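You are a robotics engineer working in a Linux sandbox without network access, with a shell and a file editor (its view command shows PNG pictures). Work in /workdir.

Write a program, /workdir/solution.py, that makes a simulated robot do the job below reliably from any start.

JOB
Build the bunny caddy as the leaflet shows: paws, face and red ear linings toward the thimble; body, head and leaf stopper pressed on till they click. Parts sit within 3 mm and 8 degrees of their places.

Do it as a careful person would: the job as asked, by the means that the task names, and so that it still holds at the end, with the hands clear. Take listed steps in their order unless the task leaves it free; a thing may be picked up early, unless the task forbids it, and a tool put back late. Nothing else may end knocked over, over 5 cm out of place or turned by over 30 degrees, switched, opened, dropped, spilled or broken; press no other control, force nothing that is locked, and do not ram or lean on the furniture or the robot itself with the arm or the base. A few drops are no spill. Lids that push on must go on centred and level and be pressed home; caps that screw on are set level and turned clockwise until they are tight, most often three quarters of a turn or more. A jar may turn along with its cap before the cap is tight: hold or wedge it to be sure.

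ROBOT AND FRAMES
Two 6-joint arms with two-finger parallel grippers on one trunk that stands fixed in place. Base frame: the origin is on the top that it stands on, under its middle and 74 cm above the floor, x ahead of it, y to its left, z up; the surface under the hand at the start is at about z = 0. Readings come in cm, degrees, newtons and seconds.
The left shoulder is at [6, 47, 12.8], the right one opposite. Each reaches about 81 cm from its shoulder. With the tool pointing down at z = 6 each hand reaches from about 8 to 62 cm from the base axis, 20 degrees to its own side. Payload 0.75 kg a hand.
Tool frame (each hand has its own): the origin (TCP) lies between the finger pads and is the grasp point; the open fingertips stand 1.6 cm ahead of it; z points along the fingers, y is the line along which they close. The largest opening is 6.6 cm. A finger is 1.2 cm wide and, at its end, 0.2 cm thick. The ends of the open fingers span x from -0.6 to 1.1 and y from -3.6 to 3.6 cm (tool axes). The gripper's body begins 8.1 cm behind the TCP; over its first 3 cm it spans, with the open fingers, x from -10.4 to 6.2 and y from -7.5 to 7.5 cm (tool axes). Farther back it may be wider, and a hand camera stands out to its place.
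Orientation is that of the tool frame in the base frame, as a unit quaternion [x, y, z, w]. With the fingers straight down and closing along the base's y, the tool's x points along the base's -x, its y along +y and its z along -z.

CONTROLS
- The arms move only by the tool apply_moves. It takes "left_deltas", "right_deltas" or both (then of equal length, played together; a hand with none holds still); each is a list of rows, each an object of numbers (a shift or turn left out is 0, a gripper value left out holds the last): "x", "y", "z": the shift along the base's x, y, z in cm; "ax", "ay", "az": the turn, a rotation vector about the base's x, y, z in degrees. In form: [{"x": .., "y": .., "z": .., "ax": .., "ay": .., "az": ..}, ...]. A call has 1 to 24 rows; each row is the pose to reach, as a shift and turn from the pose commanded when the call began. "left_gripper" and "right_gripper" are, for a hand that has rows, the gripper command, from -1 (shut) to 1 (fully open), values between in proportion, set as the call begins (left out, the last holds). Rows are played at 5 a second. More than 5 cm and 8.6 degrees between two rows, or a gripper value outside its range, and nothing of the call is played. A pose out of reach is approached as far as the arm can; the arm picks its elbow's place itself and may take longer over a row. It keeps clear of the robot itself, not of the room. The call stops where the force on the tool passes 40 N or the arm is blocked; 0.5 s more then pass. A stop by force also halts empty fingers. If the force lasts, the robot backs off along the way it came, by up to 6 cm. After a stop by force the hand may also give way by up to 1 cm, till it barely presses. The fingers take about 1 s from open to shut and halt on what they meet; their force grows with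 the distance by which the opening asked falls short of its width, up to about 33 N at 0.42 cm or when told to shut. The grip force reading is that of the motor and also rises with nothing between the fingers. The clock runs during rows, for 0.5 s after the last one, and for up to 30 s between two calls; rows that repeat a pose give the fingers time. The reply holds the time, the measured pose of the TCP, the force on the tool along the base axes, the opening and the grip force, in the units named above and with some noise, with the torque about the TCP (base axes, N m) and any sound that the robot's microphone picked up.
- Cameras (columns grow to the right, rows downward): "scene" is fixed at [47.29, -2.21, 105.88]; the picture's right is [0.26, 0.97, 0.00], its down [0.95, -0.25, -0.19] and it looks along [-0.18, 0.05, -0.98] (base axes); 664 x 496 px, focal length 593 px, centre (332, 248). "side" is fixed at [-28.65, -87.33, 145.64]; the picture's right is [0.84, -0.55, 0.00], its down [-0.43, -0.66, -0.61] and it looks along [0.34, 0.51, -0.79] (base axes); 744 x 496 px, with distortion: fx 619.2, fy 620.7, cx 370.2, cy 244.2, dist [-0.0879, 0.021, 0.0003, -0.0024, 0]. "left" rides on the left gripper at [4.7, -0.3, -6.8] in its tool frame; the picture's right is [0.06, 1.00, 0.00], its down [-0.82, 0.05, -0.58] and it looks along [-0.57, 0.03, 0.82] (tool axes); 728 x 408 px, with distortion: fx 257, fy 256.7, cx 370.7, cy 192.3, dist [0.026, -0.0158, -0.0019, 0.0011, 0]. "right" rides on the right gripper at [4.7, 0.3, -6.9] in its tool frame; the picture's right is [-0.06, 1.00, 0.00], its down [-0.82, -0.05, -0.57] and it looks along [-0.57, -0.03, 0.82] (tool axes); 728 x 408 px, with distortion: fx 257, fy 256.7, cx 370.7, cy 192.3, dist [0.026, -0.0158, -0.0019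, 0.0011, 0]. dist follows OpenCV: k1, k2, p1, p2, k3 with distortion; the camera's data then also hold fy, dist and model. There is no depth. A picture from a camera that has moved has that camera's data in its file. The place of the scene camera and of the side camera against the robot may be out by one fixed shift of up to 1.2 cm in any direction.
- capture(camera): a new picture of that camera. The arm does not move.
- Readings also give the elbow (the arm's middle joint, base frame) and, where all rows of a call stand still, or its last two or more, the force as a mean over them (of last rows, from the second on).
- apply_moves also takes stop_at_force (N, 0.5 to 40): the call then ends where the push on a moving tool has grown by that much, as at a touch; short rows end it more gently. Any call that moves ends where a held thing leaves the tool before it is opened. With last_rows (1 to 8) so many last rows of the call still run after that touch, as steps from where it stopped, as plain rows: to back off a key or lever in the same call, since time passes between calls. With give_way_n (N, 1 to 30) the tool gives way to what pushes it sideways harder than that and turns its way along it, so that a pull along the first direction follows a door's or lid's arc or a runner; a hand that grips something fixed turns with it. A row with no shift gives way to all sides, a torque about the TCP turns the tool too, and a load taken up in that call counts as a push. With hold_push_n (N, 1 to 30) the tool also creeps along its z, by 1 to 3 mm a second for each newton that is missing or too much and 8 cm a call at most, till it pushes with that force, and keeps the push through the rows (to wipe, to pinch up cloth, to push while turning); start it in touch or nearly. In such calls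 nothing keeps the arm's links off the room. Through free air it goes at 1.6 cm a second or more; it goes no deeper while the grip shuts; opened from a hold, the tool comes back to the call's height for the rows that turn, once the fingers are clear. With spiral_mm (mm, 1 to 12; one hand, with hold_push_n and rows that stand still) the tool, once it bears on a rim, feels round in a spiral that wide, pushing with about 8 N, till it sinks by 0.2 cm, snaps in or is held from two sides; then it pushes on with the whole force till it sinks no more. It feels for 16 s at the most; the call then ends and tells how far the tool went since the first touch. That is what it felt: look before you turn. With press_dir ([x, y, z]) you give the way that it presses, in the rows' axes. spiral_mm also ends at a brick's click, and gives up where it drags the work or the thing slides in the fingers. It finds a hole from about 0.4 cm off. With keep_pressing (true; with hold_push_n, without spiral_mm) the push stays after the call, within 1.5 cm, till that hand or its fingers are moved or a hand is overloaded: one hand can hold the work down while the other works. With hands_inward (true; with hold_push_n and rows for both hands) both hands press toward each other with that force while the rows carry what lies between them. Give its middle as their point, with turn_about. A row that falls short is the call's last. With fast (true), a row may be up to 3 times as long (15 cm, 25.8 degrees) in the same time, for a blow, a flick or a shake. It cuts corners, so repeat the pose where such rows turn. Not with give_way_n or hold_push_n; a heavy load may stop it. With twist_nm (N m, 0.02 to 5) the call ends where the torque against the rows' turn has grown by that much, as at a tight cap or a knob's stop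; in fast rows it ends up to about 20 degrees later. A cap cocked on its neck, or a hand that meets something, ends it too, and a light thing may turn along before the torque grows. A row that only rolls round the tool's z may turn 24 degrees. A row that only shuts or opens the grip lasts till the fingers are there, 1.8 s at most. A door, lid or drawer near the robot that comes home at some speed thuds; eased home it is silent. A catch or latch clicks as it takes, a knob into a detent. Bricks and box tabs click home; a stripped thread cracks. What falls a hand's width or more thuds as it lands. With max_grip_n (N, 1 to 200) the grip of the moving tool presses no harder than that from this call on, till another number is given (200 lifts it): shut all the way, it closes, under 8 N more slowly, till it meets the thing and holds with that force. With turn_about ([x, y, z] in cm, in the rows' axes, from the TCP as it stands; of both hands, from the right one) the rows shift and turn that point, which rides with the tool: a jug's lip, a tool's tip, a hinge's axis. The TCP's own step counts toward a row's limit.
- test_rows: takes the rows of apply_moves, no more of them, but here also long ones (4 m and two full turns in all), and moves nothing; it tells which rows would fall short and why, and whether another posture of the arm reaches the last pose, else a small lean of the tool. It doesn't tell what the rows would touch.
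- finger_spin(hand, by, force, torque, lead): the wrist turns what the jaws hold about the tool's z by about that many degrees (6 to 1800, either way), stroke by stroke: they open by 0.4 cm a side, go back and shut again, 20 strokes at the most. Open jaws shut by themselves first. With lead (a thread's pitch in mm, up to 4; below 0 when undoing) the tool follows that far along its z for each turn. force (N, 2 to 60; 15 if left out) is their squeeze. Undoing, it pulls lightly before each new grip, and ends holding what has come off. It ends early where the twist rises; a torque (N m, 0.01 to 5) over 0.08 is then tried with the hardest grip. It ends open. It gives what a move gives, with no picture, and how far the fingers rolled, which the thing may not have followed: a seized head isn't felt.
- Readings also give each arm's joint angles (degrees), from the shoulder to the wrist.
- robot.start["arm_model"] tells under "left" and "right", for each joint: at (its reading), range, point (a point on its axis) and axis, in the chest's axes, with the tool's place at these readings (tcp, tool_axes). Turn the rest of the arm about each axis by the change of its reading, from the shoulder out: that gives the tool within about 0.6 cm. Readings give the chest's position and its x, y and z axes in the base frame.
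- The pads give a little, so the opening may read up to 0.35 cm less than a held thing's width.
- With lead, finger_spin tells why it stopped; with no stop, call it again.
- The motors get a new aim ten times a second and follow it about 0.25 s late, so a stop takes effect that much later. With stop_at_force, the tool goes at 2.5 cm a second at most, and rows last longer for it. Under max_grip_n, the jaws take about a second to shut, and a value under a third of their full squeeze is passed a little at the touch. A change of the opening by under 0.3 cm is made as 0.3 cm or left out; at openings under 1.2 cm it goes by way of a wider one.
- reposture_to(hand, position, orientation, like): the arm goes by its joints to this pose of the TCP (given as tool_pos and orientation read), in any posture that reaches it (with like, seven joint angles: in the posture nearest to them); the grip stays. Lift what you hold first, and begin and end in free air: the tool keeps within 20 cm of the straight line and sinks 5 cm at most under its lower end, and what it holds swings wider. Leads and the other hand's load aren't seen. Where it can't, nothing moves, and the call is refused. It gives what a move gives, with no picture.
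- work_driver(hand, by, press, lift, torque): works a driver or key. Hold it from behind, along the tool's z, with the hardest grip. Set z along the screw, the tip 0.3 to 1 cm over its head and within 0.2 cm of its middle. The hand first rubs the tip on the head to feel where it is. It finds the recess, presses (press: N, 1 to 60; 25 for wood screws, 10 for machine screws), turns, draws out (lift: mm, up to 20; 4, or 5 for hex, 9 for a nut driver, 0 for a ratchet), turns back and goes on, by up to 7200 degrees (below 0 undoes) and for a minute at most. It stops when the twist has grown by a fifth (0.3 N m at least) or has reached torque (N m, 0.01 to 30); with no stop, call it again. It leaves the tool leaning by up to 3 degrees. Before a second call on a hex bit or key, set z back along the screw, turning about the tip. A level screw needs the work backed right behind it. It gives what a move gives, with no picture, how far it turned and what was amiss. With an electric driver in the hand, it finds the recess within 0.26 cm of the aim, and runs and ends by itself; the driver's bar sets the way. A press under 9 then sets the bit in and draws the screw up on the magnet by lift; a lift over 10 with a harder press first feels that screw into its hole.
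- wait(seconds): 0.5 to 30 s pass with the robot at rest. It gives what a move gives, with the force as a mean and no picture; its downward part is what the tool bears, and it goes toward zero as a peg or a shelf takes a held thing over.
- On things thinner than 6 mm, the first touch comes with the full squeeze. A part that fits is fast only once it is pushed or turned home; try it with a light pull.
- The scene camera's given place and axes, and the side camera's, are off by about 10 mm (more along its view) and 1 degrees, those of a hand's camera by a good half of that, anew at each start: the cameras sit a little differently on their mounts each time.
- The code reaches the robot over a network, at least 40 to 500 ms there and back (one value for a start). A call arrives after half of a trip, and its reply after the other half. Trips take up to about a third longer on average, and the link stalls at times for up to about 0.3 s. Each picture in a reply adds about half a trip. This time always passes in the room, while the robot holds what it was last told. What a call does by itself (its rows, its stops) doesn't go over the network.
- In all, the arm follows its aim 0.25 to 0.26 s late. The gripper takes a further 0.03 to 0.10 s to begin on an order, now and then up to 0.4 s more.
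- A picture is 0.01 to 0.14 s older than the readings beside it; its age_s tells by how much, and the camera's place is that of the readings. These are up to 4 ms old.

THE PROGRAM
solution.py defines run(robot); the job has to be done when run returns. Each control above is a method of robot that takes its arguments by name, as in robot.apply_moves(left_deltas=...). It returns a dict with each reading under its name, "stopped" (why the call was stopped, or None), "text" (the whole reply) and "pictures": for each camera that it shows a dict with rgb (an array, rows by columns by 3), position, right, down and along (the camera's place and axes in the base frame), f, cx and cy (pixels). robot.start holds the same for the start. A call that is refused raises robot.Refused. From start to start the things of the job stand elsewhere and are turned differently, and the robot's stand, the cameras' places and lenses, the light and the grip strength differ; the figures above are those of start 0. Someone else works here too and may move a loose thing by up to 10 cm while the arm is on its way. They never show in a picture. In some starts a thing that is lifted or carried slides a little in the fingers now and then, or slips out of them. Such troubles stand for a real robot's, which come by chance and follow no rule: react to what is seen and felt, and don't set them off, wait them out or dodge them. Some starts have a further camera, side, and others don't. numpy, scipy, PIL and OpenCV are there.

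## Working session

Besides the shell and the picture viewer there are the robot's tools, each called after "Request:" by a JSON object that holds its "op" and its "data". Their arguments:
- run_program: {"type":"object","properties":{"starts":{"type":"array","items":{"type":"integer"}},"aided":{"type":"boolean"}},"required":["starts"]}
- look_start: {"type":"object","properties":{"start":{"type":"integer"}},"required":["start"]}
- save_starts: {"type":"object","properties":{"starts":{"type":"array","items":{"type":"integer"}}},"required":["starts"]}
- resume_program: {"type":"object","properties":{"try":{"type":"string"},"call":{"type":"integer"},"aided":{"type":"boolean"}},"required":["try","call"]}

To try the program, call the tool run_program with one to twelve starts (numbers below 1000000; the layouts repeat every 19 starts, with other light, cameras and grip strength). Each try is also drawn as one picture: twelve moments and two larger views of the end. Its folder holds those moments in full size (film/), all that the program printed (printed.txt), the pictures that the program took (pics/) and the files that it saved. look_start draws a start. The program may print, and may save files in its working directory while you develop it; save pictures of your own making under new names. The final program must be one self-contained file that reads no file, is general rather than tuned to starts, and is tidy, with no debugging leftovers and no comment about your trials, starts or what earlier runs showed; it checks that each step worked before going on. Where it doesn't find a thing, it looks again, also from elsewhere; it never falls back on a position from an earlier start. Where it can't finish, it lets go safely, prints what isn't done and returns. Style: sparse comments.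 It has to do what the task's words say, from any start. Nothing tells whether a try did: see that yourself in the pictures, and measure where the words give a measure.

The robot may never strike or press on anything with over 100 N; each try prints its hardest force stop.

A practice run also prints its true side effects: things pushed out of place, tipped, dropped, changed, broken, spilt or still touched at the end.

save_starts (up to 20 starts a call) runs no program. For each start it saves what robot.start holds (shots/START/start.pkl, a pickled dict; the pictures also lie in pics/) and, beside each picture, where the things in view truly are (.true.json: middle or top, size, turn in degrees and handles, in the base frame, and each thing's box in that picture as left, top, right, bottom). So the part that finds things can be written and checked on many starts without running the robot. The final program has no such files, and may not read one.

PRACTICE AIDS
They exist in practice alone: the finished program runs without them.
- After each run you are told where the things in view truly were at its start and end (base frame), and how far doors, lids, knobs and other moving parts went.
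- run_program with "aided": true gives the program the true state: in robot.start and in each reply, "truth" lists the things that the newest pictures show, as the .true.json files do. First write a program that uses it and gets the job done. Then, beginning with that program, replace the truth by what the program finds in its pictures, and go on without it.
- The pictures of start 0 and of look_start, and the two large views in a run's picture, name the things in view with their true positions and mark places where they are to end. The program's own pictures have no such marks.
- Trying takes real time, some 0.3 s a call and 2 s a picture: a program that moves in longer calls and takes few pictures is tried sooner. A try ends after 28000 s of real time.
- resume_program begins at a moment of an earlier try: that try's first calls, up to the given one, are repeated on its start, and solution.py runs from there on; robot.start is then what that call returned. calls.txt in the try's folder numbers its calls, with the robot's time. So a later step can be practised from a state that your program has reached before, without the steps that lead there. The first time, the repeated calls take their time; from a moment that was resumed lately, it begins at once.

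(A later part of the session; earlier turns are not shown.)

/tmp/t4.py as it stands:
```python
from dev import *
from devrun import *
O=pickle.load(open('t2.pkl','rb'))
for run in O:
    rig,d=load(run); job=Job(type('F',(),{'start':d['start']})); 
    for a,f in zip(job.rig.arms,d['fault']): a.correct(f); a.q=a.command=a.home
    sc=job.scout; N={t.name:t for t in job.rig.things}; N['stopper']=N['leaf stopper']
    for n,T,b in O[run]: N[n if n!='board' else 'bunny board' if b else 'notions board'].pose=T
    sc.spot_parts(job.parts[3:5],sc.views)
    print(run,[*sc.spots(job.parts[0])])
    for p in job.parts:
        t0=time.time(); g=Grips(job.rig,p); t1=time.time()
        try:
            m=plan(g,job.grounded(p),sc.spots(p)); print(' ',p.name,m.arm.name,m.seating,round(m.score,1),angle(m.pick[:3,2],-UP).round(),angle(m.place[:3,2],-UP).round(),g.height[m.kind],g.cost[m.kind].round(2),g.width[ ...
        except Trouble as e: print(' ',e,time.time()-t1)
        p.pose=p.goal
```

```bash
cd /workdir && cat find.py
```

```text
from calib import *


# ---------------------------------------------------------------- finding things

class Mosaic:
    """What several views show above a patch of the table."""

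    STEP = 0.5

    def __init__(self, views, solids=(), low=(-6, -66), high=(68, 66)):
        self.views, self.solids, self.low = views, solids, np.array(low, float)
        self.xs, self.ys = (np.arange(a, b, self.STEP) for a, b in zip(low, high))
        self.layers = {}

    def layer(self, z):
        """For each view: the cells it shows at height z, their pixels, colours and weights."""
        if z not in self.layers:
            X = grid(self.xs, self.ys, [z])
            self.layers[z] = []
            for view in self.views:
                cells = np.flatnonzero(norm(X - view.eye) < min(55, 3 * view.eye[2]))
                cells = cells[view.shows(X[cells])]
                rays = X[cells] - view.eye
                cells = cells[cast_all(self.solids, view.eye, unit(rays))[0] > norm(rays) - 2]
                uv = view.pixels(X[cells])
                self.layers[z].append((view, cells, X[cells], view.colours(uv), 25 / np.maximum(norm(X[cells] - view.eye), 20)))
        return self.layers[z]

    def mean(self, z, judge):
        total, weight = np.zeros((2, len(self.xs) * len(self.ys)))
        for view, cells, X, F, w in self.layer(z):
            total[cells] += w * judge(view, X, F)
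            weight[cells] += w
        return (total / (weight + 0.4)).reshape(len(self.xs), -1)

    def votes(self, paint, z):
        return self.mean(z, lambda view, X, F: likeness(F, paint))

    def ball_votes(self, radius, z):
        def ringed(view, X, F):
            score = np.zeros(len(X))
            cream = likeness(F, CREAM) > 0.3
            X = X[cream, None]
            u = unit(np.cross(X - view.eye, view.pose[:3, 1] + 0.01))
            v = unit(np.cross(X - view.eye, u))
            a = 2 * np.pi * spaced(12, 1)[:, None]
            ring = u * np.cos(a) + v * np.sin(a)
            A, B = (view.colours(view.pixels(X + r * ring)) for r in (radius - 0.4, radius + 0.5))
            edge = np.clip((contrast(A, B) - 0.03) / 0.12, 0, 1) * likeness(A, CREAM)
            score[cream] = np.sqrt(edge * np.roll(edge, 6, 1)).mean(1)
            return score

        return self.mean(z, ringed)

    def ridge_votes(self, width, z):
        def ridge(view, X, F):
            ring = width / 2 * rz(np.arange(0, 360, 30))[:, :, 0]
            darker = np.clip((F[:, :1] - view.colours(view.pixels(X[:, None] + ring))[..., 0]) / 0.15, 0, 1)
            return likeness(F, CREAM) * np.minimum(darker, np.roll(darker, 6, 1)).mean(1)

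        return self.mean(z, ridge)

    def peaks(self, layers, size, least, most):
        blob = np.max([gaussian_filter(votes, 0.35 * size / self.STEP) - 0.7 * gaussian_filter(votes, 1.6 * size / self.STEP)
                       for votes in layers], 0)
        i, j = np.nonzero((blob == maximum_filter(blob, 7)) & (blob > least))
        order = np.argsort(-blob[i, j])[:most]
        return np.c_[self.xs[i], self.ys[j]][order]

    def plan(self, probes, yaws, z):
        """The score and pose at which probes (paint, weight, points) agree best with the table, best first."""
        maps = [self.votes(paint, z).astype('f4') for paint, _, _ in probes]
        best, turned = np.full(maps[0].shape, -9.0), np.zeros(maps[0].shape)
        for yaw in yaws:
            score = 0
            for votes, (_, weight, points) in zip(maps, probes):
                cells = np.rint(np.array(points) @ rz(yaw)[:2, :2].T / self.STEP).astype(int) + 55
                kernel = np.zeros((111, 111), 'f4')
                np.add.at(kernel, tuple(cells.T), weight / len(cells))
                score = score + cv2.filter2D(votes, -1, kernel, borderType=cv2.BORDER_CONSTANT)
            turned, best = np.where(score > best, yaw, turned), np.maximum(score, best)
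        i, j = np.nonzero(best == maximum_filter(best, 31))
        return [pose([self.xs[i[k]], self.ys[j[k]], 0], rz(turned[i[k], j[k]])) for k in np.argsort(-best[i, j])]


def frame(w, h, n=9):
    s = np.linspace(-0.5, 0.5, n)
    return np.vstack([grid(s * w, [-h / 2, h / 2]), grid([-w / 2, w / 2], s * h)])


BASE_PLAN = [(MINT, 1, frame(19, 11)), (MINT, -1, frame(23.5, 15)), (MINT, -0.3, [CARROT_HOLE, THIMBLE_PEG, BODY_PEG])]
BOARD_PLAN = [(FELT, 1, frame(21.5, 19.5)), (FELT, -1, frame(25, 23)), (FELT, -0.5, frame(11, 1.5) + [0, 7]),
              (BROWN, 0.5, frame(11, 1.5) + [0, 7])]
LEAFLET_PLAN = [(WHITE, 1, grid(np.arange(-20, 21, 2), [0.7, 1.5])), (WHITE, -1, grid(np.arange(-20, 21, 2), [-0.7, -2])),
                (WHITE, -0.3, grid([-22, 22], [0.7, 1.5]))]


def nearest_views(views, point, solids, most):
    def shows(view):
        rays = point + grid(*[(-0.7, 0.7)] * 3) - view.eye
        return (view.shows(rays + view.eye) & (cast_all(solids, view.eye, unit(rays))[0] > norm(rays) - 2.5)).mean() > 0.6

    return sorted(filter(shows, views), key=lambda view: norm(view.eye - point))[:most]


def fit_flat(thing, guesses, views, others=()):
    """Puts a thing that lies flat at the best of the guesses, refined; tells the score."""
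    found = []
    for thing.pose in guesses:
        seen = sorted(views, key=lambda view: -view.shows(at(thing.pose, thing.shape.cloud)).mean()
                      / norm(view.eye - at(thing.pose, thing.shape.middle)))[:5]
        score = Fit({thing: FLAT}, seen, others, (10, 7, 4, 3, 2), STILL).score[thing]
        found.append((score, thing.pose))
    score, thing.pose = max(found, key=lambda pair: pair[0])
    return score


# From the head's centre: the ear slots, the neck hole, the eyes and the nose.
HEAD_MARKS = np.array([(-SLOT_X, 0, 2.33), (SLOT_X, 0, 2.33), (0, 0, -2.2),
                       (-0.98, -2.33, 0.78), (0.98, -2.33, 0.78), (0, -2.75, 0)])


def head_marks(view, centre, rotations):
    """How plainly each mark shows with the head in each rotation, how squarely it faces the view, and where it is."""
    out = HEAD_MARKS @ np.swapaxes(rotations, 1, 2)
    X = centre + out
    plain = np.median(view.colours(view.pixels(centre + grid(*[(-1.2, 0, 1.2)] * 3)))[:, 0])
    F = view.colours(view.pixels(X))
    there = np.clip((plain - F[..., 0] - 0.25) / 0.45, 0, 1)
    there[:, -1] = np.clip((F[:, -1, 1] - 0.14) / 0.1, 0, 1)
    return there, (unit(out) * unit(view.eye - X)).sum(-1) * view.shows(X) * (X[..., 2] > 0.6), X


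def head_turn(centre, views, rotations):
    """The rotation in which the head's marks match the views best."""
    score = 0
    for view in views:
        there, square, _ = head_marks(view, centre, rotations)
        score += ((there - 0.35) * np.clip(3 * square - 0.3, 0, 1)) @ [1.5, 1.5, 1.5, 1, 1, 1]
    return rotations[score.argmax()]


def face_votes(head, views, solids):
    """Above zero if the views show the face where the head's pose has it, below zero if on the far side."""
    total = 0
    for view in views:
        T = head.placed(view.tools)
        there, square, X = head_marks(view, at(T, head.blob), T[:3, :3] @ rz([0, 180]))
        rays = (X - view.eye).reshape(-1, 3)
        clear = (cast_all(solids, view.eye, unit(rays))[0] > norm(rays)).reshape(2, -1)
        total += ((2 * there - 1) * (square > 0.25) * clear)[:, 3:].sum(1) @ [1, -1]
    return total


def body_spin(T, views, solids):
    """The turn about its axis that brings a body at T to look as in the views."""
    turns = np.arange(-180, 180, 10)
    scores = match(BODY, T @ pose(R=rz(turns)), np.zeros((1, 3)), views, solids, 0.15)[:, 0]
    return turns[(scores + 0.015 * (turns == 0)).argmax()]


def heights(solids, xy):
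    eye = np.array([30, 0, 5000])
    rays = unit(np.c_[xy, np.zeros(len(xy))] - eye)
    return np.maximum(eye[2] + cast_all(solids, eye, rays)[0] * rays[:, 2], 0)


def identify(part, xy, views, others):
    """Puts the part in the resting pose near xy that fits the views best; tells the score."""
    solids = [(thing.shape, thing.pose) for thing in others]
    ground = [(t.shape, t.pose) for t in others if not isinstance(t, Part) and t.shape is not LEAFLET]
    levels = np.unique(heights(ground, xy + grid(*[(-1.5, 0, 1.5)] * 2)).round(1))
    levels = levels[levels < 2.6] if levels[0] < 2.6 else [DECK]
    seen = nearest_views(views, np.r_[xy, levels[-1] + 1.5], solids, 4)
    if not seen:
        return 0
    poses = np.array([part.resting(np.r_[xy, 0], R) for R in part.rests])
    steps = np.arange(-1.6, 1.7, 0.4)
    shifts = grid(steps, steps, levels)
    scores = match(part.shape, poses, shifts, seen[:3], solids)
    merit, found = scores.max(1), [(0, None)]
    for _ in range(4):
        i = merit.argmax()
        if merit[i] < max(0.6 * scores.max(), 0.04):
            break
        part.pose = shifted(poses[i], shifts[scores[i].argmax()])
        found.append((settle_pose(part, seen, others), part.pose))
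        merit[angle(poses[:, :3, 2], poses[i, :3, 2]) < 40] = 0
    score, part.pose = max(found, key=lambda pair: pair[0])
    return score


def painted(shape, T, views, solids):
    """What share of the shape's surface has its own colours in the views."""
    inner, hits = at(T, 0.7 * shape.probes + 0.3 * shape.middle), []
    for view in views:
        rays = unit(inner - view.eye)
        depth, paint, _ = cast_all([(shape, T)], view.eye, rays)
        plain = view.shows(inner) & (paint > DARK) & (cast_all(solids, view.eye, rays)[0] > depth)
        hits += list(likeness(view.colours(view.pixels(inner)), paint)[plain])
    return sum(hits) / (len(hits) + 3)


def settle_pose(part, views, others):
    """Refines a part's pose, trying the ways it may be turned in itself; tells the score."""
    def refined(T, reaches, give=LOOSE):
        part.pose = T
        return Fit({part: give}, views, others, reaches, STILL).score[part], part.pose

    shape, first, solids = part.shape, part.pose, [(thing.shape, thing.pose) for thing in others]
    score, T = refined(first, (8, 6, 4, 3, 2))
    if shape is HEAD:
        centre = at(T, part.blob)
        for rotations in (rz(np.arange(0, 360, 3)), Rotation.random(20000, random_state=0).as_matrix()):
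            R = head_turn(centre, views, rotations)
            score, T = max((score, T), refined(pose(centre - R @ part.blob, R), (4, 3, 2)), key=lambda pair: pair[0])
    elif shape is BODY:
        score, T = refined(T @ pose(R=rz(body_spin(T, views, solids))), (5, 4, 3, 2))
    plumb = UP * np.sign(T[2, 2])
    if angle(T[:3, 2], plumb) < 20:
        R, middle = swing(T[:3, 2], plumb) @ T[:3, :3], at(T, shape.middle)
        level = refined(pose(middle - R @ shape.middle, R), (4, 3, 2), np.array([3, 3, 3, 0.1, 0.1, 20]))
        if level[0] > score - 0.05:
            score, T = level
    part.pose = T
    if (shape is HEAD and face_votes(part, views, solids) + 0.5 * T[:3, 1] @ first[:3, 1] < 0
            or shape is EAR and painted(EAR, T @ ABOUT, views, solids) > painted(EAR, T, views, solids) + 0.1):
        part.pose = T @ ABOUT
    return score * min(1, painted(shape, part.pose, views, solids) / 0.5)


def candidates(part, mosaic):
    if part.shape is HEAD:
        yield from mosaic.peaks([mosaic.ball_votes(2.6, z) for z in (2.3, 3.1)], 1.2, 0.04, 10)
        return
    layers = [mosaic.votes(part.paint, z) ** 2 for z in (1.2, 2.3, 3.1, 4.5)]
    yield from mosaic.peaks(layers, part.shape.half.min() + 0.5, 0.02, 6)
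    if part.shape is SPOOL:
        yield from mosaic.peaks([mosaic.votes(WOOD, z + 4.2) ** 2 for z in (0, BOARD_TOP)], 2.2, 0.02, 6)
    if part.shape is EAR:
        yield from mosaic.peaks([mosaic.ridge_votes(2.6, z + 0.6) for z in (0, BOARD_TOP, DECK)], 1.8, 0.04, 6)


def search(part, mosaic, others, places):
    """Puts the part where the mosaic's views show it best, trying the poses places first; tells the score."""
    solids = [(thing.shape, thing.pose) for thing in others]
    found = [(0, None)]
    for place in places:
        part.pose = place
        score = settle_pose(part, nearest_views(mosaic.views, at(place, part.shape.middle), solids, 4), others)
        if score > 0.25 and norm(part.pose[:3, 3] - place[:3, 3]) < 1.2:
            found.append((score + 0.2, part.pose))
    for xy in candidates(part, mosaic):
        if max(score for score, _ in found) > 0.7:
            break
        if any(isinstance(t, Part) and t.shape.distance(at(inv(t.pose), np.c_[[xy] * 3, (1.5, 3, 5)])).min() < -0.2
               for t in others):
            continue
        score = identify(part, xy, mosaic.views, others)
        if score and -0.6 < at(part.pose, part.shape.cloud)[:, 2].min() < 3.2:
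            found.append((score, part.pose))
    score, part.pose = max(found, key=lambda pair: pair[0])
    return score


def clutter(views, solids):
    """The large heaps that are none of the solids: the cells through which hardly any view shows bare table."""
    axes = np.arange(0, 64), np.arange(-70, 71), np.arange(0.3, 9)
    X = grid(*axes)
    odd, seen = np.zeros((2, len(X)))
    for view in views:
        cells = np.flatnonzero(view.shows(X) & (norm(X - view.eye) < 55))
        uv, size = view.pixels(X[cells]), view.size // 4
        known = cast_all(solids, view.eye, view.rays(grid(*map(np.arange, size)) * 4 + 1.5))[0].reshape(size) < np.inf
        free = ~maximum_filter(known, 3)[tuple((uv // 4).astype(int).T)]
        seen[cells] += free
        odd[cells] += free & (likeness(view.colours(uv), TABLE) < 0.3)
    filled = (odd > 0.7 * seen + 0.2).reshape([len(axis) for axis in axes])
    filled = np.logical_and.accumulate(binary_closing(np.pad(filled, 1, 'edge'))[1:-1, 1:-1, 1:-1], 2)
    heaps, _ = label(binary_opening(filled[..., 0], np.ones((3, 3))))
    large = (np.bincount(heaps.ravel()) > 50)[heaps] & (heaps > 0)
    filled &= maximum_filter(large, 3)[..., None]
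    return [(Shape(Heap(filled, X[0])), np.eye(4))] * int(filled.any())


class Scout:
    """Finds the things on the table, and finds them again when they are not where they were."""

    ANYWHERE = (Shape(Hull(grid([-10, 70], [-70, 70], [0, 8.5]))), np.eye(4))
    BEYOND = (Shape(Hull([(x, y, z) for x, z in ((43, 0), (57, 29), (80, 0), (80, 29)) for y in (-35, 35)])), np.eye(4))

    def __init__(self, rig):
        self.rig = rig
        self.base, self.leaflet = Thing('base', BASE), Thing('leaflet', LEAFLET)
        self.boards = [Thing('bunny board', BUNNY_BOARD), Thing('notions board', NOTIONS_BOARD)]
        self.parts = kit(self.base)
        rig.things = [self.base, self.leaflet, *self.boards, *self.parts]
        rig.unknown, self.heaps = [self.ANYWHERE, self.BEYOND], []
        cells = grid(np.arange(0, 61, 3), np.arange(-60, 61, 3), [2])
        self.cells = cells[gaps(rig.fixtures, cells, 0) > 1]

    def others(self, *things):
        return [t for t in self.rig.things if t.pose is not None and t not in things]

    def covered(self, view):
        distance = norm(self.cells - view.eye)
        return view.shows(self.cells) & (distance < min(42, 2 * view.eye[2]))

    def sweep(self, arm, views, weight, count):
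        """Adds up to count views of the cells that weigh most and have been seen least."""
        rig, cells = self.rig, self.cells
        rig.park(rig.other(arm))
        for _ in range(count):
            want = weight * 0.35 ** sum(map(self.covered, views)) * (cells[:, 1] * arm.chain.side > -8)
            if want.sum() < 0.04 * weight.sum():
                break
            targets = cells[rig.random.choice(len(cells), 200, p=want / want.sum())]
            q = rig.viewpoints(arm, targets, (22, 36), (45, 88))[:300]
            framed, distance = in_sight(arm, q, cells)
            eyes = (arm.tool(q) @ arm.mount)[:, :3, 3]
            framed &= distance < np.minimum(42, 2 * eyes[:, 2:])
            best = np.argsort(-(framed @ want))[:20]
            value = np.array([(framed[k] & (cast_all(rig.fixtures + arm.bulk(q[k])[1:], eyes[k], unit(cells - eyes[k]))[0]
                                            > distance[k])) @ want for k in best])
            if len(best) and rig.go_to_one(arm, q[best[np.argsort(0.03 * effort(arm, q[best]) - value / (value.max() + 1e-9))]]):
                views.append(rig.capture(arm))

    def spot_leaflet(self, views):
        if fit_flat(self.leaflet, Mosaic(views).plan(LEAFLET_PLAN, np.arange(-110, -69, 2), 0)[:2], views) < 0.3:
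            self.leaflet.pose = None

    def moved(self, thing, views):
        """Whether the views show the thing's place without it."""
        known = thing.pose
        fit = Fit({thing: FLAT / 10}, views, self.others(thing), (4, 3, 2), STILL)
        thing.pose = known
        return fit.count[thing] > 60 and fit.score[thing] < 0.3

    def spot_boards(self, views):
        """Finds the boards that are unknown or have moved; the parts on them move along."""
        known = {board: board.pose for board in self.boards}
        lost = [board for board in self.boards if board.pose is None or self.moved(board, views[-8:])]
        guesses = Mosaic(views).plan(BOARD_PLAN, np.arange(0, 360, 4), BOARD_TOP)[:3] if lost else []
        fits = [(fit_flat(board, [T], views, self.others(*lost)), board, board.pose) for board in lost for T in guesses]
        for board in lost:
            board.pose = None
        for score, board, T in sorted(fits, key=lambda fit: -fit[0]):
            if score > 0.4 and board.pose is None and all(
                    other.pose is None or norm(other.pose[:3, 3] - T[:3, 3]) > 18 for other in self.boards):
                board.pose = T
        for board in lost:
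            if known[board] is not None:
                board.pose = known[board] if board.pose is None else board.pose
                for part in self.parts:
                    if part.pose is not None and not part.holder and (
                            np.abs(at(inv(known[board]) @ part.pose, part.shape.middle)[:2]) < board.shape.half[:2]).all():
                        part.pose = board.pose @ inv(known[board]) @ part.pose

    def usual_places(self, part):
        """Where the part may stand half hidden: on its seat once it has been handled, or an ear in the rack."""
        places, rack = [], self.boards[0].pose
        if part.last is not None and part.on.pose is not None:
            places.append(part.goal)
        if part.shape is EAR and rack is not None:
            places += [rack @ pose([x, 7, BOARD_TOP]) for x in (-3.5, 3.5)]
        twins = [other.pose[:3, 3] for other in self.others(part) if other.shape is part.shape]
        return [T for T in places if all(norm(T[:3, 3] - twin) > 1.2 for twin in twins)]

    def close_views(self, part):
        """Two close views of where the part is thought to be, by the nearer arm that can take them."""
        rig, views = self.rig, []
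        for arm in sorted(rig.arms, key=lambda arm: -arm.chain.side * part.pose[1, 3]):
            for _ in range(2 - len(views)):
                rig.park(rig.other(arm))
                view = rig.watch(arm, at(part.pose, part.shape.probes), [view.eye for view in views], (part,), (13, 26), (35, 88))
                views += [view] * (view is not None)
        return views

    def spot_parts(self, parts, views, sure):
        """Finds these parts in the views; a find that scores under sure is looked at closely before it is believed."""
        screens = [(t.shape, t.pose) for t in self.others() if t is self.leaflet]
        mosaic = Mosaic(views[:], screens)
        for part in sorted(parts, key=lambda part: (part.shape in (HEAD, THIMBLE)) + 2 * (part.shape is EAR)):
            for _ in range(2):
                score = search(part, mosaic, self.others(part), self.usual_places(part))
                pale = 0.1 * (part.shape in (HEAD, EAR))
                if score > sure + pale:
                    break
                close = self.close_views(part) if score > 0.2 else []
                if close and settle_pose(part, close, self.others(part)) > 0.27 + pale:
                    break
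                part.pose = None
                if not close:
                    break
                views += close
                mosaic = Mosaic(views[:], screens)

    @contextmanager
    def wary(self):
        """Keeps the hands above anything that may stand where it isn't known to."""
        rig = self.rig
        for arm in rig.arms:
            rig.park(arm)
        rig.unknown = [self.ANYWHERE] + [self.BEYOND] * (self.leaflet.pose is None)
        try:
            yield
        finally:
            rig.unknown = self.heaps + [self.BEYOND] * (self.leaflet.pose is None)

    def survey(self):
        with self.wary():
            self.base.pose, views = calibrate(self.rig)
            for _ in range(3):
                fresh = []
                for arm in self.rig.arms:
                    self.sweep(arm, fresh, np.ones(len(self.cells)), 7)
                views += fresh
                if self.leaflet.pose is None:
                    self.spot_leaflet(views)
                self.spot_boards(views)
                self.spot_parts([part for part in self.parts if part.pose is None], views, 0.42)
                if all(thing.pose is not None for thing in self.rig.things):
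                    break
            self.heaps = clutter(views, self.rig.solids())
        self.check_base()

    def check_base(self):
        rig = self.rig
        with self.wary():
            view = rig.watch(rig.arms[0], at(self.base.pose, BASE.probes), (), (self.base,), (22, 30), (45, 88))
        if view is not None and self.moved(self.base, [view]):
            self.find_base()

    def forget(self, part):
        part.last = at(part.placed(self.rig.tools()), part.shape.middle)
        if part.holder:
            part.holder.load = None
        part.pose = part.holder = None

    def look_round(self, last):
        """Takes more and more views, in widening circles round last."""
        views, away = [], norm(self.cells[:, :2] - last[:2])
        for reach, count in ((10, 3), (22, 3), (200, 7), (200, 4)):
            weight = np.exp(-(away / reach) ** 2)
            arms = [arm for arm in self.rig.arms if arm.load is None]
            for arm in sorted(arms, key=lambda arm: -arm.chain.side * (weight @ self.cells[:, 1]))[:1 + (reach > 10)]:
                self.sweep(arm, views, weight, count)
            yield views

    def find(self, part):
        with self.wary():
            for views in self.look_round(self.base.pose[:3, 3] if part.last is None else part.last):
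                self.spot_boards(views)
                self.spot_parts([part], views, 1)
                if part.pose is not None:
                    return
        raise Trouble(f'the {part.name} was not found')

    def find_base(self):
        last = self.base.pose
        with self.wary():
            for views in self.look_round(last[:3, 3]):
                found = Mosaic(views).plan(BASE_PLAN, np.arange(0, 180, 4), DECK)[:1]
                if fit_flat(self.base, [T @ pose(R=rz(a)) for T in found for a in (0, 180)], views) > 0.4:
                    return
                self.base.pose = last
        raise Trouble('the caddy base was not found')

    def spots(self, part):
        """Bare places on the table or a board with room round them, the best first."""
        xs, ys = np.arange(6, 54, 0.5), np.arange(-46, 46, 0.5)
        xy = grid(xs, ys)
        top = heights(self.rig.solids((part,)) + self.rig.fixtures, xy)
        top[gaps(self.heaps, np.c_[xy, top], 0) < 1] = 9
        top = top.reshape(len(xs), -1)

        def within(mask):
            return distance_transform_edt(np.pad(mask, 1), 0.5)[1:-1, 1:-1].ravel()

        level = np.maximum(within(top < 0.1), within(np.abs(top - BOARD_TOP) < 0.1))
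        score = np.minimum(within(top < 1), 9) - 0.08 * np.abs(xy[:, 1]) - 0.08 * np.abs(xy[:, 0] - 27)
        score[level < part.shape.half.max() + 1] = -99
        for _ in range(6):
            best = score.argmax()
            if score[best] > -99:
                yield np.r_[xy[best], top.flat[best]]
            score[norm(xy - xy[best]) < 12] = -99
```

```bash
cd /workdir && cat arm.py rig.py
```

```text
from kin import *
from vision import *


# ---------------------------------------------------------------- arms

class Trouble(Exception):
    pass


def finger_spheres():
    """Spheres that fill the +y finger of the shut gripper, with a little to spare."""
    rows = []
    for z in (1.45, 1.05, 0.55, -0.1, -0.9, -1.9, -3.1, -4.3, -5.4):
        s = min((1.6 - z) / 6.1, 1)
        r = 0.13 + 0.95 * s
        low, high = -0.25 - 2.45 * s + r, 0.8 + 2.1 * s - r
        rows += [(x, r + 0.35 * s, z, r + 0.04 + 0.35 * s) for x in np.linspace(low, high, 3)]
    return np.array(rows + [(x, y, -7.3, 1.8) for x in (-1.1, 1.1) for y in (1.4, 3)])


FINGER = finger_spheres()
FINGER_HULL = np.array([(x, y, z) for z, xs, ys in ((1.6, (-0.3, 0.85), (0, 0.3)), (-4.5, (-2.7, 2.9), (0.3, 2.5)),
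                                                    (-5.8, (-2.6, 2.9), (0.35, 2.6))) for x in xs for y in ys])
PALM = np.array([(x, y, -10.1, 2.5) for x in (-1.8, 1.8) for y in (-5.8, -2.9, 0, 2.9, 5.8)]
                + [(-8.8, 0, -11.7, 3.3), (-6.5, 0, -14, 3.5), (4.7, 0, -8.4, 2.3), (4.5, 0, -11.5, 2.8),
                   (0, 0, -13.8, 4.6)])
HAND = np.vstack([FINGER, FINGER * [1, -1, 1, 1], PALM])
JAWS = np.repeat([Y_AXIS, -Y_AXIS, 0 * Y_AXIS], [len(FINGER), len(FINGER), len(PALM)], 0)
# Share of the way from shoulder to elbow, or from elbow to wrist, and radius.
UPPER_ARM = np.array([(0.55, 6.5), (0.8, 7), (1, 6.5)])
FOREARM = np.array([(0.2, 5.5), (0.4, 5), (0.6, 4.5), (0.8, 4.5), (1, 5)])
# What may be wrong in an arm's readings: joint zeros, the camera's mount, the stand's place and tilt.
DOUBT = np.array([1.5, 1, 1, 3, 3, 3, 0.5, 0.5, 0.5, 0.4, 0.4, 0.4, 0.5, 0.5, 0.4, 0.3, 0.3])
# Degrees by which friction holds each joint behind its command, and the least turn that counts as a move.
LAG = np.array([0.17, 0.85, 0.35, 0.12, 0.12, 0.15])
STIR = np.array([0.03, 0.06, 0.05, 0.12, 0.12, 0.2])
# N cm per degree.
STIFFNESS = np.array([75, 400, 400, 30, 65, 30])
SUBSETS = grid(*[(0, 1)] * 6)
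WIDEST = 6.6


def hand_centres(gap):
    return HAND[:, :3] + np.multiply.outer(gap / 2, JAWS)


def camera_pose(picture):
    U, _, V = np.linalg.svd(np.c_[picture['right'], picture['down'], picture['along']])
    return pose(picture['position'], U @ V)


def from_segment(P, a, b):
    d = (b - a)[..., None, :]
    P = P - a[..., None, :]
    return norm(P - d * np.clip((P * d).sum(-1) / (d * d).sum(-1), 0, 1)[..., None])


class Arm:
    """Joint vectors are as read; poses are true ones, as far as the calibration knows."""

    def __init__(self, start, name):
        self.name = name
        self.chain = Chain(start['arm_model'][name], start['chest position'])
        self.read(start)
        self.command = self.q
        self.given_mount = inv(self.chain.tool(self.q)) @ camera_pose(start['pictures'][name])
        self.correct(np.zeros(len(DOUBT)))
        self.gains, self.load = None, None
        self.lag = LAG
        self.home = self.chain.joints(pose([24, 40 * self.chain.side, 26], leaning(-20 * self.chain.side, 0)))

    def read(self, reply):
        T = pose(reply[self.name + '_tool_pos'], Rotation.from_quat(reply[self.name + '_orientation']).as_matrix())
        self.q = self.chain.joints(T)
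        self.motors = np.delete(reply[self.name + '_joint angles'], 2) * self.chain.signs
        self.gap = reply[self.name + '_finger_gap']
        self.force = np.array(reply.get(self.name + '_mean force', reply[self.name + '_force']), float)

    def lead(self, ways=0):
        """How far the command must be ahead of each joint to move it that way, or how far it is now."""
        return np.where(ways, ways * self.lag, np.clip(self.command - self.q, -self.lag, self.lag))

    def anchor(self, ways):
        """After a move through free air, takes the command to be just the lag ahead of each joint that was driven."""
        self.command = self.q + self.lead(ways)

    def strain(self, force, point):
        """The joint offsets with which the arm puts that force on point."""
        _, origins, axes = self.chain.forward(self.q + self.fault[:6])
        return np.cross(axes, point - origins) @ force / STIFFNESS

    def trim(self, error, point, tolerance, lead):
        """The joint steps that best remove the error at point; sticky joints are left alone where others will do."""
        J = self.sensitivity(self.q, point)[:, :6] / tolerance[:, None]
        used = J * SUBSETS[:, None]
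        across = np.swapaxes(used, 1, 2)
        steps = np.linalg.solve(across @ used + np.eye(6), across @ (error / tolerance)[:, None])[..., 0]
        slack = self.lag - np.sign(steps) * lead
        doubt = SUBSETS * (0.02 + 0.08 * self.lag + 0.2 * slack) * norm(J.T)
        return steps[(norm(steps @ J.T - error / tolerance) ** 2 + norm(doubt) ** 2).argmin()]

    def correct(self, fault):
        self.fault = fault
        self.mount = nudged(self.given_mount, fault[6:12])
        shoulder = pose(self.chain.shoulder)
        self.stand = nudged(shoulder, np.r_[fault[12:], 0]) @ inv(shoulder)

    def tool(self, q=None):
        return self.stand @ self.chain.tool((self.q if q is None else q) + self.fault[:6])

    def joints(self, T):
        return self.chain.joints(inv(self.stand) @ T) - self.fault[:6]

    def sensitivity(self, q, point):
        """How each fault shifts a point that rides with the camera, and turns it."""
        T, origins, axes = self.chain.forward(q + self.fault[:6])
        R = T[:3, :3].T

        def turning(axes, origins):
            return np.c_[np.radians(np.cross(axes, point - origins)), axes]

        return np.vstack([turning(axes, origins), np.c_[R, 0 * R], turning(R, at(T, self.mount[:3, 3])),
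                          np.eye(3, 6), turning(np.eye(2, 3), self.chain.shoulder)]).T

    def spheres(self, q, gap):
        """Centres and radii of the spheres of the hand and then the links, and the hand's leeway to its own arm."""
        T, origins, _ = self.chain.forward(q + self.fault[:6])
        shoulder, elbow, wrist = (origins[..., i, :] for i in (0, 2, 3))
        links = [a[..., None, :] + rows[:, :1] * (b - a)[..., None, :]
                 for a, b, rows in ((shoulder, elbow, UPPER_ARM), (elbow, wrist, FOREARM))]
        centres = at(self.stand, np.concatenate([at(T, hand_centres(gap)), *links], -2))
        palm = at(T, PALM[:-1, :3])
        to_links = np.minimum(from_segment(palm, shoulder, elbow) - 5.5, from_segment(palm, elbow, wrist) - 1.1)
        to_stand = from_segment(centres[..., :len(HAND), :], shoulder * [1, 1, 0], shoulder) - 9.3
        own = np.minimum((to_links - PALM[:-1, 3]).min(-1), (to_stand - HAND[:, 3]).min(-1))
        return centres, np.r_[HAND[:, 3], UPPER_ARM[:, 1], FOREARM[:, 1]], own

    def bulk(self, q=None):
        """The arm as solids, for what it hides from a camera."""
        T = self.tool(q)
        finger = FINGER_HULL + [0, self.gap / 2, 0]
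        centres, radii, _ = self.spheres(self.q if q is None else q, self.gap)
        rest = slice(2 * len(FINGER), None)
        return [(Shape(Hull(finger), Hull(finger * [1, -1, 1])), T),
                (Shape(*(Ball(c, 0.85 * r, NONE, gap=9) for c, r in zip(centres[rest], radii[rest]))), np.eye(4))]
from arm import *


# ---------------------------------------------------------------- moving and looking

# What a move puts up with: cm aside, cm in height, degrees.
ROUGH, SNUG, STRAIGHT, FINE = (np.repeat(row, (2, 1, 3)) for row in
                               ((0.15, 0.2, 1.5), (0.08, 0.08, 1.2), (0.08, 0.05, 0.5), (0.04, 0.06, 1)))
STRETCHED, FELL_SHORT = 23, 'it fell short'


class Rig:
    """Both arms and their cameras among the things on the table."""

    def __init__(self, robot):
        self.robot = robot
        self.arms = [Arm(robot.start, name) for name in ('left', 'right')]
        self.random = np.random.default_rng(0)
        self.things = []
        self.fixtures = [(POLE, np.eye(4))] + [(PEDESTAL, pose(arm.chain.shoulder * [1, 1, 0])) for arm in self.arms]
        self.unknown = []
        self.heard = []

    def other(self, arm):
        return self.arms[1 - self.arms.index(arm)]

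    def tools(self):
        return {arm: arm.tool() for arm in self.arms}

    def solids(self, without=()):
        tools = self.tools()
        return [(t.shape, t.placed(tools)) for t in self.things if t.pose is not None and t not in without]

    def clearance(self, arm, q, gap=None, without=(), alone=False, load=None):
        """The least gap between the arm at each q and everything else, apart from the things in without."""
        centres, radii, own = arm.spheres(q, arm.gap if gap is None else gap)
        if load is not None:
            beads, sizes = load.shape.beads
            centres = np.concatenate([at(arm.tool(q) @ load.pose, beads), centres], -2)
            radii = np.r_[sizes, radii]
        room = self.solids((*without, arm.load)) + self.unknown + self.fixtures
        least = np.minimum(np.minimum(gaps(room, centres, radii), centres[..., 2] - radii).min(-1), own)
        if not alone:
            least = np.minimum(least, self.apart(centres, radii, self.other(arm)))
        return np.where(arm.chain.room(q) > min(0, arm.chain.room(arm.q) - 0.5), least, -9)

    @staticmethod
    def apart(centres, radii, other, q=None):
        theirs, sizes, _ = other.spheres(other.q if q is None else q, other.gap)
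        theirs, sizes = theirs[1::2], sizes[1::2] + 0.5
        squares = (centres ** 2).sum(-1)[..., None] + (theirs ** 2).sum(-1) - 2 * centres @ theirs.T
        return ((np.sqrt(np.maximum(squares, 0)) - sizes).min(-1) - radii).min(-1) - 1

    def take(self, reply):
        for arm in self.arms:
            arm.read(reply)
        self.heard += [reply['heard']] if reply.get('heard') else []
        return reply

    def play(self, arm, path, gap=None):
        """Commands these joint vectors in turn; tells why the move stopped, if it did."""
        grip = {} if gap is None else {arm.name + '_gripper': float(np.clip(2 * gap / WIDEST - 1, -1, 1))}
        path = np.array([arm.command, *path])
        counts = 1 + strides(arm.chain.tool(path), 4.7, 8.1).astype(int)
        path = np.vstack([np.linspace(a, b, n + 1)[1:] for a, b, n in zip(path, path[1:], counts)])
        for i in range(0, len(path), 20):
            origin, piece = arm.chain.tool(arm.command), path[i:i + 20]
            rows = [dict(zip(('x', 'y', 'z', 'ax', 'ay', 'az'), offset(T, origin).tolist()))
                    for T in arm.chain.tool(piece)]
            reply = self.take(self.robot.apply_moves(**{arm.name + '_deltas': rows}, **grip))
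            arm.command = piece[-1]
            short = any(words in reply['text'] for words in ('commanded pose is now', 'out of reach'))
            if reply['stopped'] or short or arm.motors[2] < STRETCHED:
                self.bend(arm)
                arm.command = arm.q
                return reply['stopped'] or FELL_SHORT
        return None

    def bend(self, arm):
        """Bends the elbow if it is nearly straight, where rows could make it go over."""
        if arm.motors[2] < STRETCHED:
            q = arm.motors + (45 - arm.motors[2]) * np.array([0, -0.55, 1, 0, -0.45, 0])
            T = arm.chain.tool(q)
            with suppress(self.robot.Refused):
                self.take(self.robot.reposture_to(
                    hand=arm.name, position=T[:3, 3].tolist(), orientation=Rotation.from_matrix(T[:3, :3]).as_quat().tolist(),
                    like=np.insert(q * arm.chain.signs, 2, 0).tolist()))

    def drive(self, arm, path, harmless=None):
        stopped = self.play(arm, path)
        if stopped not in (None, harmless):
            raise Trouble(f'the {arm.name} arm was stopped: {stopped}')
        return stopped

    def glide(self, arm, knots):
        """Moves through the joint vectors knots, easing in and out; tells whether the arm got there."""
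        knots = np.array([arm.command, *knots])
        s = np.linspace(0, len(knots) - 1, 20 * len(knots))
        fine = np.stack([np.interp(s, np.arange(len(knots)), joint) for joint in knots.T], 1)
        rows = np.maximum(strides(arm.chain.tool(fine), 4.4, 7.6), np.abs(np.diff(fine, axis=0)).max(1) / 10)
        way = np.r_[0, np.cumsum(rows + 1e-9)]
        n = int(np.ceil(way[-1])) + 2
        speed = np.minimum(np.minimum(np.arange(n) + 1, np.arange(n, 0, -1)), 3)
        marks = np.cumsum(speed) / speed.sum() * way[-1]
        path = np.stack([np.interp(marks, way, joint) for joint in fine.T], 1)
        if self.drive(arm, [*path, path[-1]], FELL_SHORT):
            return False
        arm.anchor(np.sign(path[-1] - path[-3]) * (np.abs(path[-1] - path[-3]) > 0.6))
        return True

    def slide(self, arm, T):
        """Moves the tool straight to T, leading each joint by its lag."""
        here = arm.tool()
        way = offset(T, here)
        n = int(max(norm(way[:3]) / 0.6, norm(way[3:]) / 4)) + 1
        path = arm.joints(np.array([nudged(here, way * k / n) for k in range(n + 1)]))
        rate = np.diff(path, axis=0)
        if arm.chain.room(path).min() < -2 or np.abs(rate).max() > 15:
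            raise Trouble(f'the {arm.name} arm cannot reach there')
        ways = np.sign(rate) * (np.abs(rate) * n > STIR)
        path = path[1:] + arm.lead(ways)
        self.drive(arm, [*path, path[-1], path[-1]])
        return ways[-1]

    def servo(self, arm, T, tolerance, point=(0, 0, 0), rounds=6):
        """Brings that point of the tool to its place at T through free air; tells the error left, in tolerances."""
        far = offset(T, arm.tool())
        if norm(far[:3]) > 0.7 or norm(far[3:]) > 2.5:
            arm.anchor(self.slide(arm, T))
        for left in range(rounds, -1, -1):
            here, before = arm.tool(), arm.q
            error = np.r_[at(T, point) - at(here, point), offset(T, here)[3:]]
            step = arm.trim(error, at(here, point), tolerance, arm.lead())
            if np.abs(error / tolerance).max() < 1 or not left or not step.any():
                return np.abs(error / tolerance).max()
            ways = np.sign(step)
            turning = ways * (arm.command - before) < -0.5 * arm.lag
            self.drive(arm, [np.where(ways, before + 0.9 * step + ways * arm.lag, arm.command)] * 3)
            short = ways * (0.9 * step - arm.q + before)
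            arm.lag = np.clip(arm.lag + 0.3 * short * turning, 0.5 * LAG, 1.6 * LAG)
            arm.anchor(ways)

    def sink(self, arm, T, axis, tip, mouth, floor, force):
        """Feeds the tool's point tip down the axis through its place at T, closely steered while it is above mouth.

        Ends at floor or where it is held up with about that force, and tells the height that it got to.
        """
        def height():
            return (at(arm.tool(), tip) - at(T, tip)) @ axis

        lead, behind, waits = arm.lead(), 0, 3
        for _ in range(45):
            here, before = arm.tool(), height()
            free = before > mouth + 0.3
            if before < floor or behind > (1.3 if free else force / 10):
                break
            aside = at(T, tip) + before * axis - at(here, tip)
            if not free and (before < mouth or behind):
                aside = unit(aside) * max(norm(aside) - 0.25, 0) * (not behind)
            feed = 0.5 if before > mouth + 0.9 or floor + 1 < before < mouth - 0.4 else 0.25
            if waits and mouth < before < mouth + 0.5 and norm(aside) > 0.07:
                feed, waits = 0, waits - 1
            error = np.r_[0.75 * aside - feed * axis, offset(T, here)[3:] * (not behind)]
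            step = arm.trim(error, at(here, tip), FINE if abs(before - mouth - 0.15) < 0.45 else STRAIGHT, lead)
            ways = np.sign(step)
            lead, earlier = np.where(ways, ways * arm.lag, lead), lead
            self.drive(arm, [arm.command + step + lead - earlier] * 3)
            gained = before - height()
            if gained > 0.6 * feed > 0:
                behind = 0
                if free:
                    arm.command = arm.q + lead
            elif feed:
                behind += feed - gained
        return height()

    def push(self, arm, tip, most=36):
        """Pushes down with the tool's point tip, harder and harder, till something clicks or gives way."""
        start, q, point, heard = arm.command, arm.q, at(arm.tool(), tip), len(self.heard)
        for force in np.arange(4, 70, 3):
            start = start + 0.7 * (q - arm.q) * [1, 0, 1, 1, 1, 1]
            stopped = self.play(arm, [start + arm.strain(-UP * force, point)] * 4)
            if stopped or len(self.heard) > heard or arm.force[2] > most or norm(at(arm.tool(), tip) - point) > 0.8:
                break

    def clicked(self):
        return any('snap' in sound or 'click' in sound for sound in self.heard)

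    def relax(self, arm, gap=None, rows=1):
        """Commands the pose that the arm has got to, so that it neither creeps nor presses."""
        self.play(arm, [arm.q] * rows, gap)

    def route(self, arm, goal, tries=40, margin=1.5):
        """Joint vectors that lead clear of everything to goal, or None; two trees grow from the ends till they meet."""
        start = arm.q
        ends, tools = self.clearance(arm, np.array([start, goal]), load=arm.load), arm.tool(np.array([start, goal]))

        def toward(a, b):
            q = a + (b - a) * np.linspace(0, 1, 3 + int(np.abs(b - a).max() / 2.5))[:, None]
            away = norm(arm.tool(q)[:, None, :3, 3] - tools[:, :3, 3])
            free = self.clearance(arm, q, load=arm.load) >= np.minimum(margin, (ends - 0.15 + 0.15 * away).min(1))
            return b if free.all() else q[max(free.argmin() - 1, 0)]

        def length(a, b):
            return norm((a - b) * [1, 1, 1, 0.4, 0.4, 0.2])

        def grow(tree, via):
            nearest = min(tree, key=lambda way: length(way[-1], via))
            for way in [tree[0]] + [nearest] * (nearest is not tree[0]):
                tree.append(way + [toward(way[-1], via)])
                if tree[-1][-1] is via:
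                    return tree[-1]
            return None

        def shortened(knots):
            far = next((k for k in range(len(knots) - 1, 1, -1) if toward(knots[0], knots[k]) is knots[k]), 1)
            return [knots[far]] + (shortened(knots[far:]) if far < len(knots) - 1 else [])

        if toward(start, goal) is goal:
            return [goal]
        backed = [arm.joints(shifted(T @ pose(-UP * back), rise * (UP + 0.5 * unit(arm.chain.shoulder - T[:3, 3]))))
                  for T in tools for back, rise in ((0, 5), (0, 10), (0, 16), (5, 0), (8, 5))]
        share, stray = self.random.uniform([[[-0.2]], [[0.3]]], 1.2, (2, 3 * tries, 1))
        vias = start + (goal - start) * share.clip(0, 1) + stray * self.random.normal(
            [0, -10, -6, 0, 0, 0], [15, 15, 18, 30, 30, 35], (3 * tries, 6))
        vias = np.vstack([*backed, arm.home, vias])
        vias = vias[(self.clearance(arm, vias, load=arm.load) >= margin) & (arm.chain.room(vias) > 3)][:tries]
        trees = [[start]], [[goal]]
        vias[:40] = vias[np.argsort(length(vias[:40], start) + length(vias[:40], goal))]
        for via in vias:
            out, back = (grow(tree, via) for tree in trees)
            if out and back:
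                return shortened(out + back[-2::-1])
        return None

    def travel(self, arm, goal):
        for _ in range(3):
            knots = self.route(arm, goal) or self.route(arm, goal, 200) or self.route(arm, goal, 200, 0.8)
            if knots is None:
                break
            if self.glide(arm, knots):
                return
        raise Trouble(f'no free way for the {arm.name} arm')

    def park(self, arm):
        """Takes the arm home, the other one first if that is in its way, and opens an empty hand there."""
        if np.abs(arm.q - arm.home).max() > 3:
            knots, other = self.route(arm, arm.home, 120), self.other(arm)
            if knots is None and np.abs(other.q - other.home).max() > 3:
                self.go_to_one(other, [other.home])
            if knots is None or not self.glide(arm, knots):
                self.travel(arm, arm.home)
        if arm.load is None and arm.gap < WIDEST - 0.5:
            self.relax(arm, WIDEST, rows=4)

    def narrow(self, arm, gap):
        """Closes the empty hand to gap, at home if something may stand between the fingers here."""
        if self.clearance(arm, np.tile(arm.q, (8, 1)), np.linspace(gap, arm.gap, 8)).min() < 0.8:
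            self.park(arm)
        if gap < arm.gap - 0.3:
            self.relax(arm, gap, rows=4)

    def capture(self, arm, calibrated=True):
        picture = self.robot.capture(camera=arm.name)['pictures'][arm.name]
        T = arm.tool() @ arm.mount
        if arm.gains is None:
            arm.gains = white_balance(View(picture, T))
        robot = self.fixtures + self.other(arm).bulk() + (arm.bulk() if calibrated else [])
        view = View(picture, T, arm.gains, self.tools(), robot)
        view.q = arm.q
        if not calibrated:
            view.block_dark()
        return view

    def viewpoints(self, arm, targets, distances, elevations, off_axis=(8, 52), n=9000):
        """Random joint vectors from which the camera has one of the targets that far off the tool's axis."""
        def between(span):
            return self.random.uniform(*span, n)

        sight = leaning(between((-180, 180)), 90 - between(elevations), between((-180, 180)))
        R = sight @ rx(between((-12, 12))) @ ry(between(off_axis))
        targets = np.reshape(targets, (-1, 3))
        eyes = targets[self.random.integers(len(targets), size=n)] - sight[:, :, 2] * between(distances)[:, None]
        q = arm.joints(pose(eyes - R @ arm.mount[:3, 3], R))
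        q = q[(arm.chain.room(q) > 3) & (np.abs(q[:, 3]) < 120) & (eyes[:, 0] < 62)][:1000]
        return q[self.clearance(arm, q) >= 1.5]

    def go_to_one(self, arm, choices):
        """Travels to the first of these joint vectors that has a free way."""
        for q in choices[:6]:
            knots = self.route(arm, q)
            if knots is not None and self.glide(arm, knots):
                return True
        return False

    def watch(self, arm, probes, earlier=(), hidden=(), distances=(11, 19), elevations=(25, 88)):
        """A close view of the points probes, from where it adds most to the views from the earlier eyes."""
        point = probes.mean(0)
        q = self.viewpoints(arm, point, distances, elevations)[:500]
        if not len(q):
            return None
        eyes = (arm.tool(q) @ arm.mount)[:, :3, 3]
        framed, distance = in_sight(arm, q, probes)
        solids = self.solids(hidden) + self.fixtures + self.other(arm).bulk()
        clear = np.array([cast_all(solids, p, unit(eyes - p))[0] for p in probes]).T > distance
        seen = (framed & clear).mean(1)

        def information(eye):
            u = unit(eye - point)
            return (np.eye(3) - u[..., None] * u[..., None, :]) * (15 / norm(eye - point))[..., None, None] ** 2

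        total = 0.15 * np.eye(3) + sum(map(information, earlier)) + information(eyes) * seen[:, None, None] ** 3
        doubt = np.log(np.linalg.det(total[:, :2, :2]) * np.linalg.det(total))
        order = np.argsort(0.12 * effort(arm, q) - doubt)
        if self.go_to_one(arm, q[order[seen[order] > max(0.25, 0.7 * seen.max())]]):
            self.relax(arm)
            return self.capture(arm)
        return None


def effort(arm, q):
    """Roughly the seconds that a move to q takes."""
    return np.abs((q - arm.q) * [1, 1, 1, 0.7, 0.7, 0.6]).max(-1) / 30


def in_sight(arm, q, X):
    """Which points the camera at each q has in the free part of its picture, and their distances."""
    T = arm.tool(q)
    rays = at(inv(T), X) - arm.mount[:3, 3]
    C = rays @ arm.mount[:3, :3]
    framed = (np.abs(C[..., 0]) < 1.3 * C[..., 2]) & (np.abs(C[..., 1]) < 0.68 * C[..., 2])
    past_tips = C[..., 1] < -0.21 * C[..., 2]
    between_fingers = np.abs(rays[..., 1]) < 0.044 * arm.gap * norm(rays)
    return framed & (past_tips | between_fingers), norm(rays)
```

```bash
cd /workdir && cat t4.py off.py sm.sh; grep -v " servo" runs/022_start49/dev.txt | cut -c1-200 | head -40; ls runs/022_start49 runs/022_start49/film
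```

```text
# plans for every part from the survey checkpoint of runs
from off import *
for run in sys.argv[1:]:
    job,d=offline(run); restore(job,pickle.load(open(f'runs/{run}/ck.pkl','rb'))['ck']['survey']); sc=job.scout; s=''
    for a in job.rig.arms: a.q=a.home
    for p in job.parts:
        if p.pose is not None:
            t0=time.time(); g=Grips(job.rig,p); m=plan(g,job.grounded(p),sc.spots(p))
            s+=f' | {p.name[:7]} '+('NONE' if m is None else f'{m.arm.name[0]}{"" if m.seating else " REST"} {m.score:.1f} {angle(m.pick[:3,2],-UP):.0f}/{angle(m.place[:3,2],-UP):.0f}')+(f' {time.time()-t0:.0f}s' if time.time()-t0>3 else '')
        p.pose=p.goal
    print(run[4:],s,flush=True)
from dev import *
from devrun import *
import find
TN={'body':'bunny body','collar':'bunny collar','head':'bunny head','thimble':'thimble','spool':'wooden spool','pincushion':'pincushion','carrot':'carrot needle tube','leaf stopper':'leaf stopper','left ear':'wooden ear','right ear':'wooden ear','base':'caddy base'}
def offline(run):
    d=pickle.load(open(f'runs/{run}/log.pkl','rb')); job=Job(type('F',(),{'start':d['start'],'Refused':KeyError}))
    for k,l in enumerate(d['log']):
        if 'rgb' not in l['pic']: l['pic']['rgb']=np.load(f'runs/{run}/p{k}.npy',mmap_mode='r')
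    for a,f,g in zip(job.rig.arms,d['fault'],d['gains']): a.correct(f); a.gains=g
    return job,d
def set_things(job,th):
    for a in job.rig.arms: a.load=None
    for t in job.rig.things:
        t.pose,h=th[t.name]; t.holder=h and job.rig.arms[h=='right']
        if h: t.holder.load=t
# sm.sh NNN : notable lines of each try
for d in runs/$1_start*; do echo "== ${d#runs/} $(tail -1 $d/dev.txt | cut -c1-60)"; grep -E "TROUBLE|FAILED|FOUND|SURVEY|STOPPED|CRASH|MOVED|LOST|REST|put_down| False (left|right)|close look|False\) (True|False)|regard . False" $d/dev.txt | grep -v "advance TROUBLE the .* is not where\|pick TROUBLE\|find TROUBLE\|confirm TROUBLE xx" | cut -c1-${2:-150} | awk '{k=$0; sub(/^ *[0-9]+ p[0-9]+ */,"",k); if(seen[k]++<2) print}' | head -${3:-25}; done
  40 p14  calibration [1.  0.3 0.8 0.8 1.4 1.9 1.4 1.3 1.2 1.5 1.3 1.6 1.9 2.8]
  76 p30    close look thimble [ 26.  -37.8   1.2] 2
  84 p32    close look left ear [44.4 34.7 -0. ] 2
  88 p33  [survey] t 265 cpu 39
  95 p35  confirm TROUBLE the body is not where it was
  95 p35  pick TROUBLE the body is not where it was
  95 p35  advance TROUBLE the body is not where it was
 110 p40    close look body [51.5 39.3  2.5] 2
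 110 p40  FOUND body [51.5 39.2  2.4] tilt 102 ([51.2, 39.5, 2.4], -27.0, 101)
 110 p40  advance TROUBLE no grip was found for the body
 127 p45    close look body [51.5 39.3  2.5] 2
 127 p45  FOUND body [51.5 39.2  2.4] tilt 101 ([51.2, 39.5, 2.4], -27.0, 101)
 127 p45  advance TROUBLE no grip was found for the body
 142 p50    close look body [51.5 39.3  2.4] 2
 142 p50  FOUND body [51.5 39.3  2.5] tilt 101 ([51.2, 39.5, 2.4], -27.0, 101)
 142 p50  advance TROUBLE no grip was found for the body
 157 p55    close look body [51.5 39.2  2.4] 2
 157 p55  FOUND body [51.5 39.2  2.4] tilt 101 ([51.2, 39.5, 2.4], -27.0, 101)
 157 p55  advance TROUBLE no grip was found for the body
 173 p60    close look body [51.5 39.3  2.5] 2
 173 p60  FOUND body [51.5 39.3  2.4] tilt 101 ([51.2, 39.5, 2.4], -27.0, 101)
 173 p60  advance TROUBLE no grip was found for the body
 175 p60  mount TROUBLE gave up on the body: no grip was found for the body
 175 p60  STOPPED gave up on the body: no grip was found for the body
runs/022_start49:
calls.txt
ck.pkl
dev.txt
film
film.png
log.pkl
p0.npy
p1.npy
p10.npy
p11.npy
p12.npy
p13.npy
p14.npy
p15.npy
p16.npy
p17.npy
p18.npy
p19.npy
p2.npy
p20.npy
p21.npy
p22.npy
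p23.npy
p24.npy
p25.npy
p26.npy
p27.npy
p28.npy
p29.npy
p3.npy
p30.npy
p31.npy
p32.npy
p33.npy
p34.npy
p35.npy
p36.npy
p37.npy
p38.npy
p39.npy
p4.npy
p40.npy
p41.npy
p42.npy
p43.npy
p44.npy
p45.npy
p46.npy
p47.npy
p48.npy
p49.npy
p5.npy
p50.npy
p51.npy
p52.npy
p53.npy
p54.npy
p55.npy
p56.npy
p57.npy
p58.npy
p59.npy
p6.npy
p7.npy
p8.npy
p9.npy
pics
printed.txt
solution.py

runs/022_start49/film:
00_0s.png
01_29s.png
02_54s.png
03_84s.png
04_107s.png
05_132s.png
06_167s.png
07_225s.png
08_272s.png
09_385s.png
10_465s.png
11_572s.png
```

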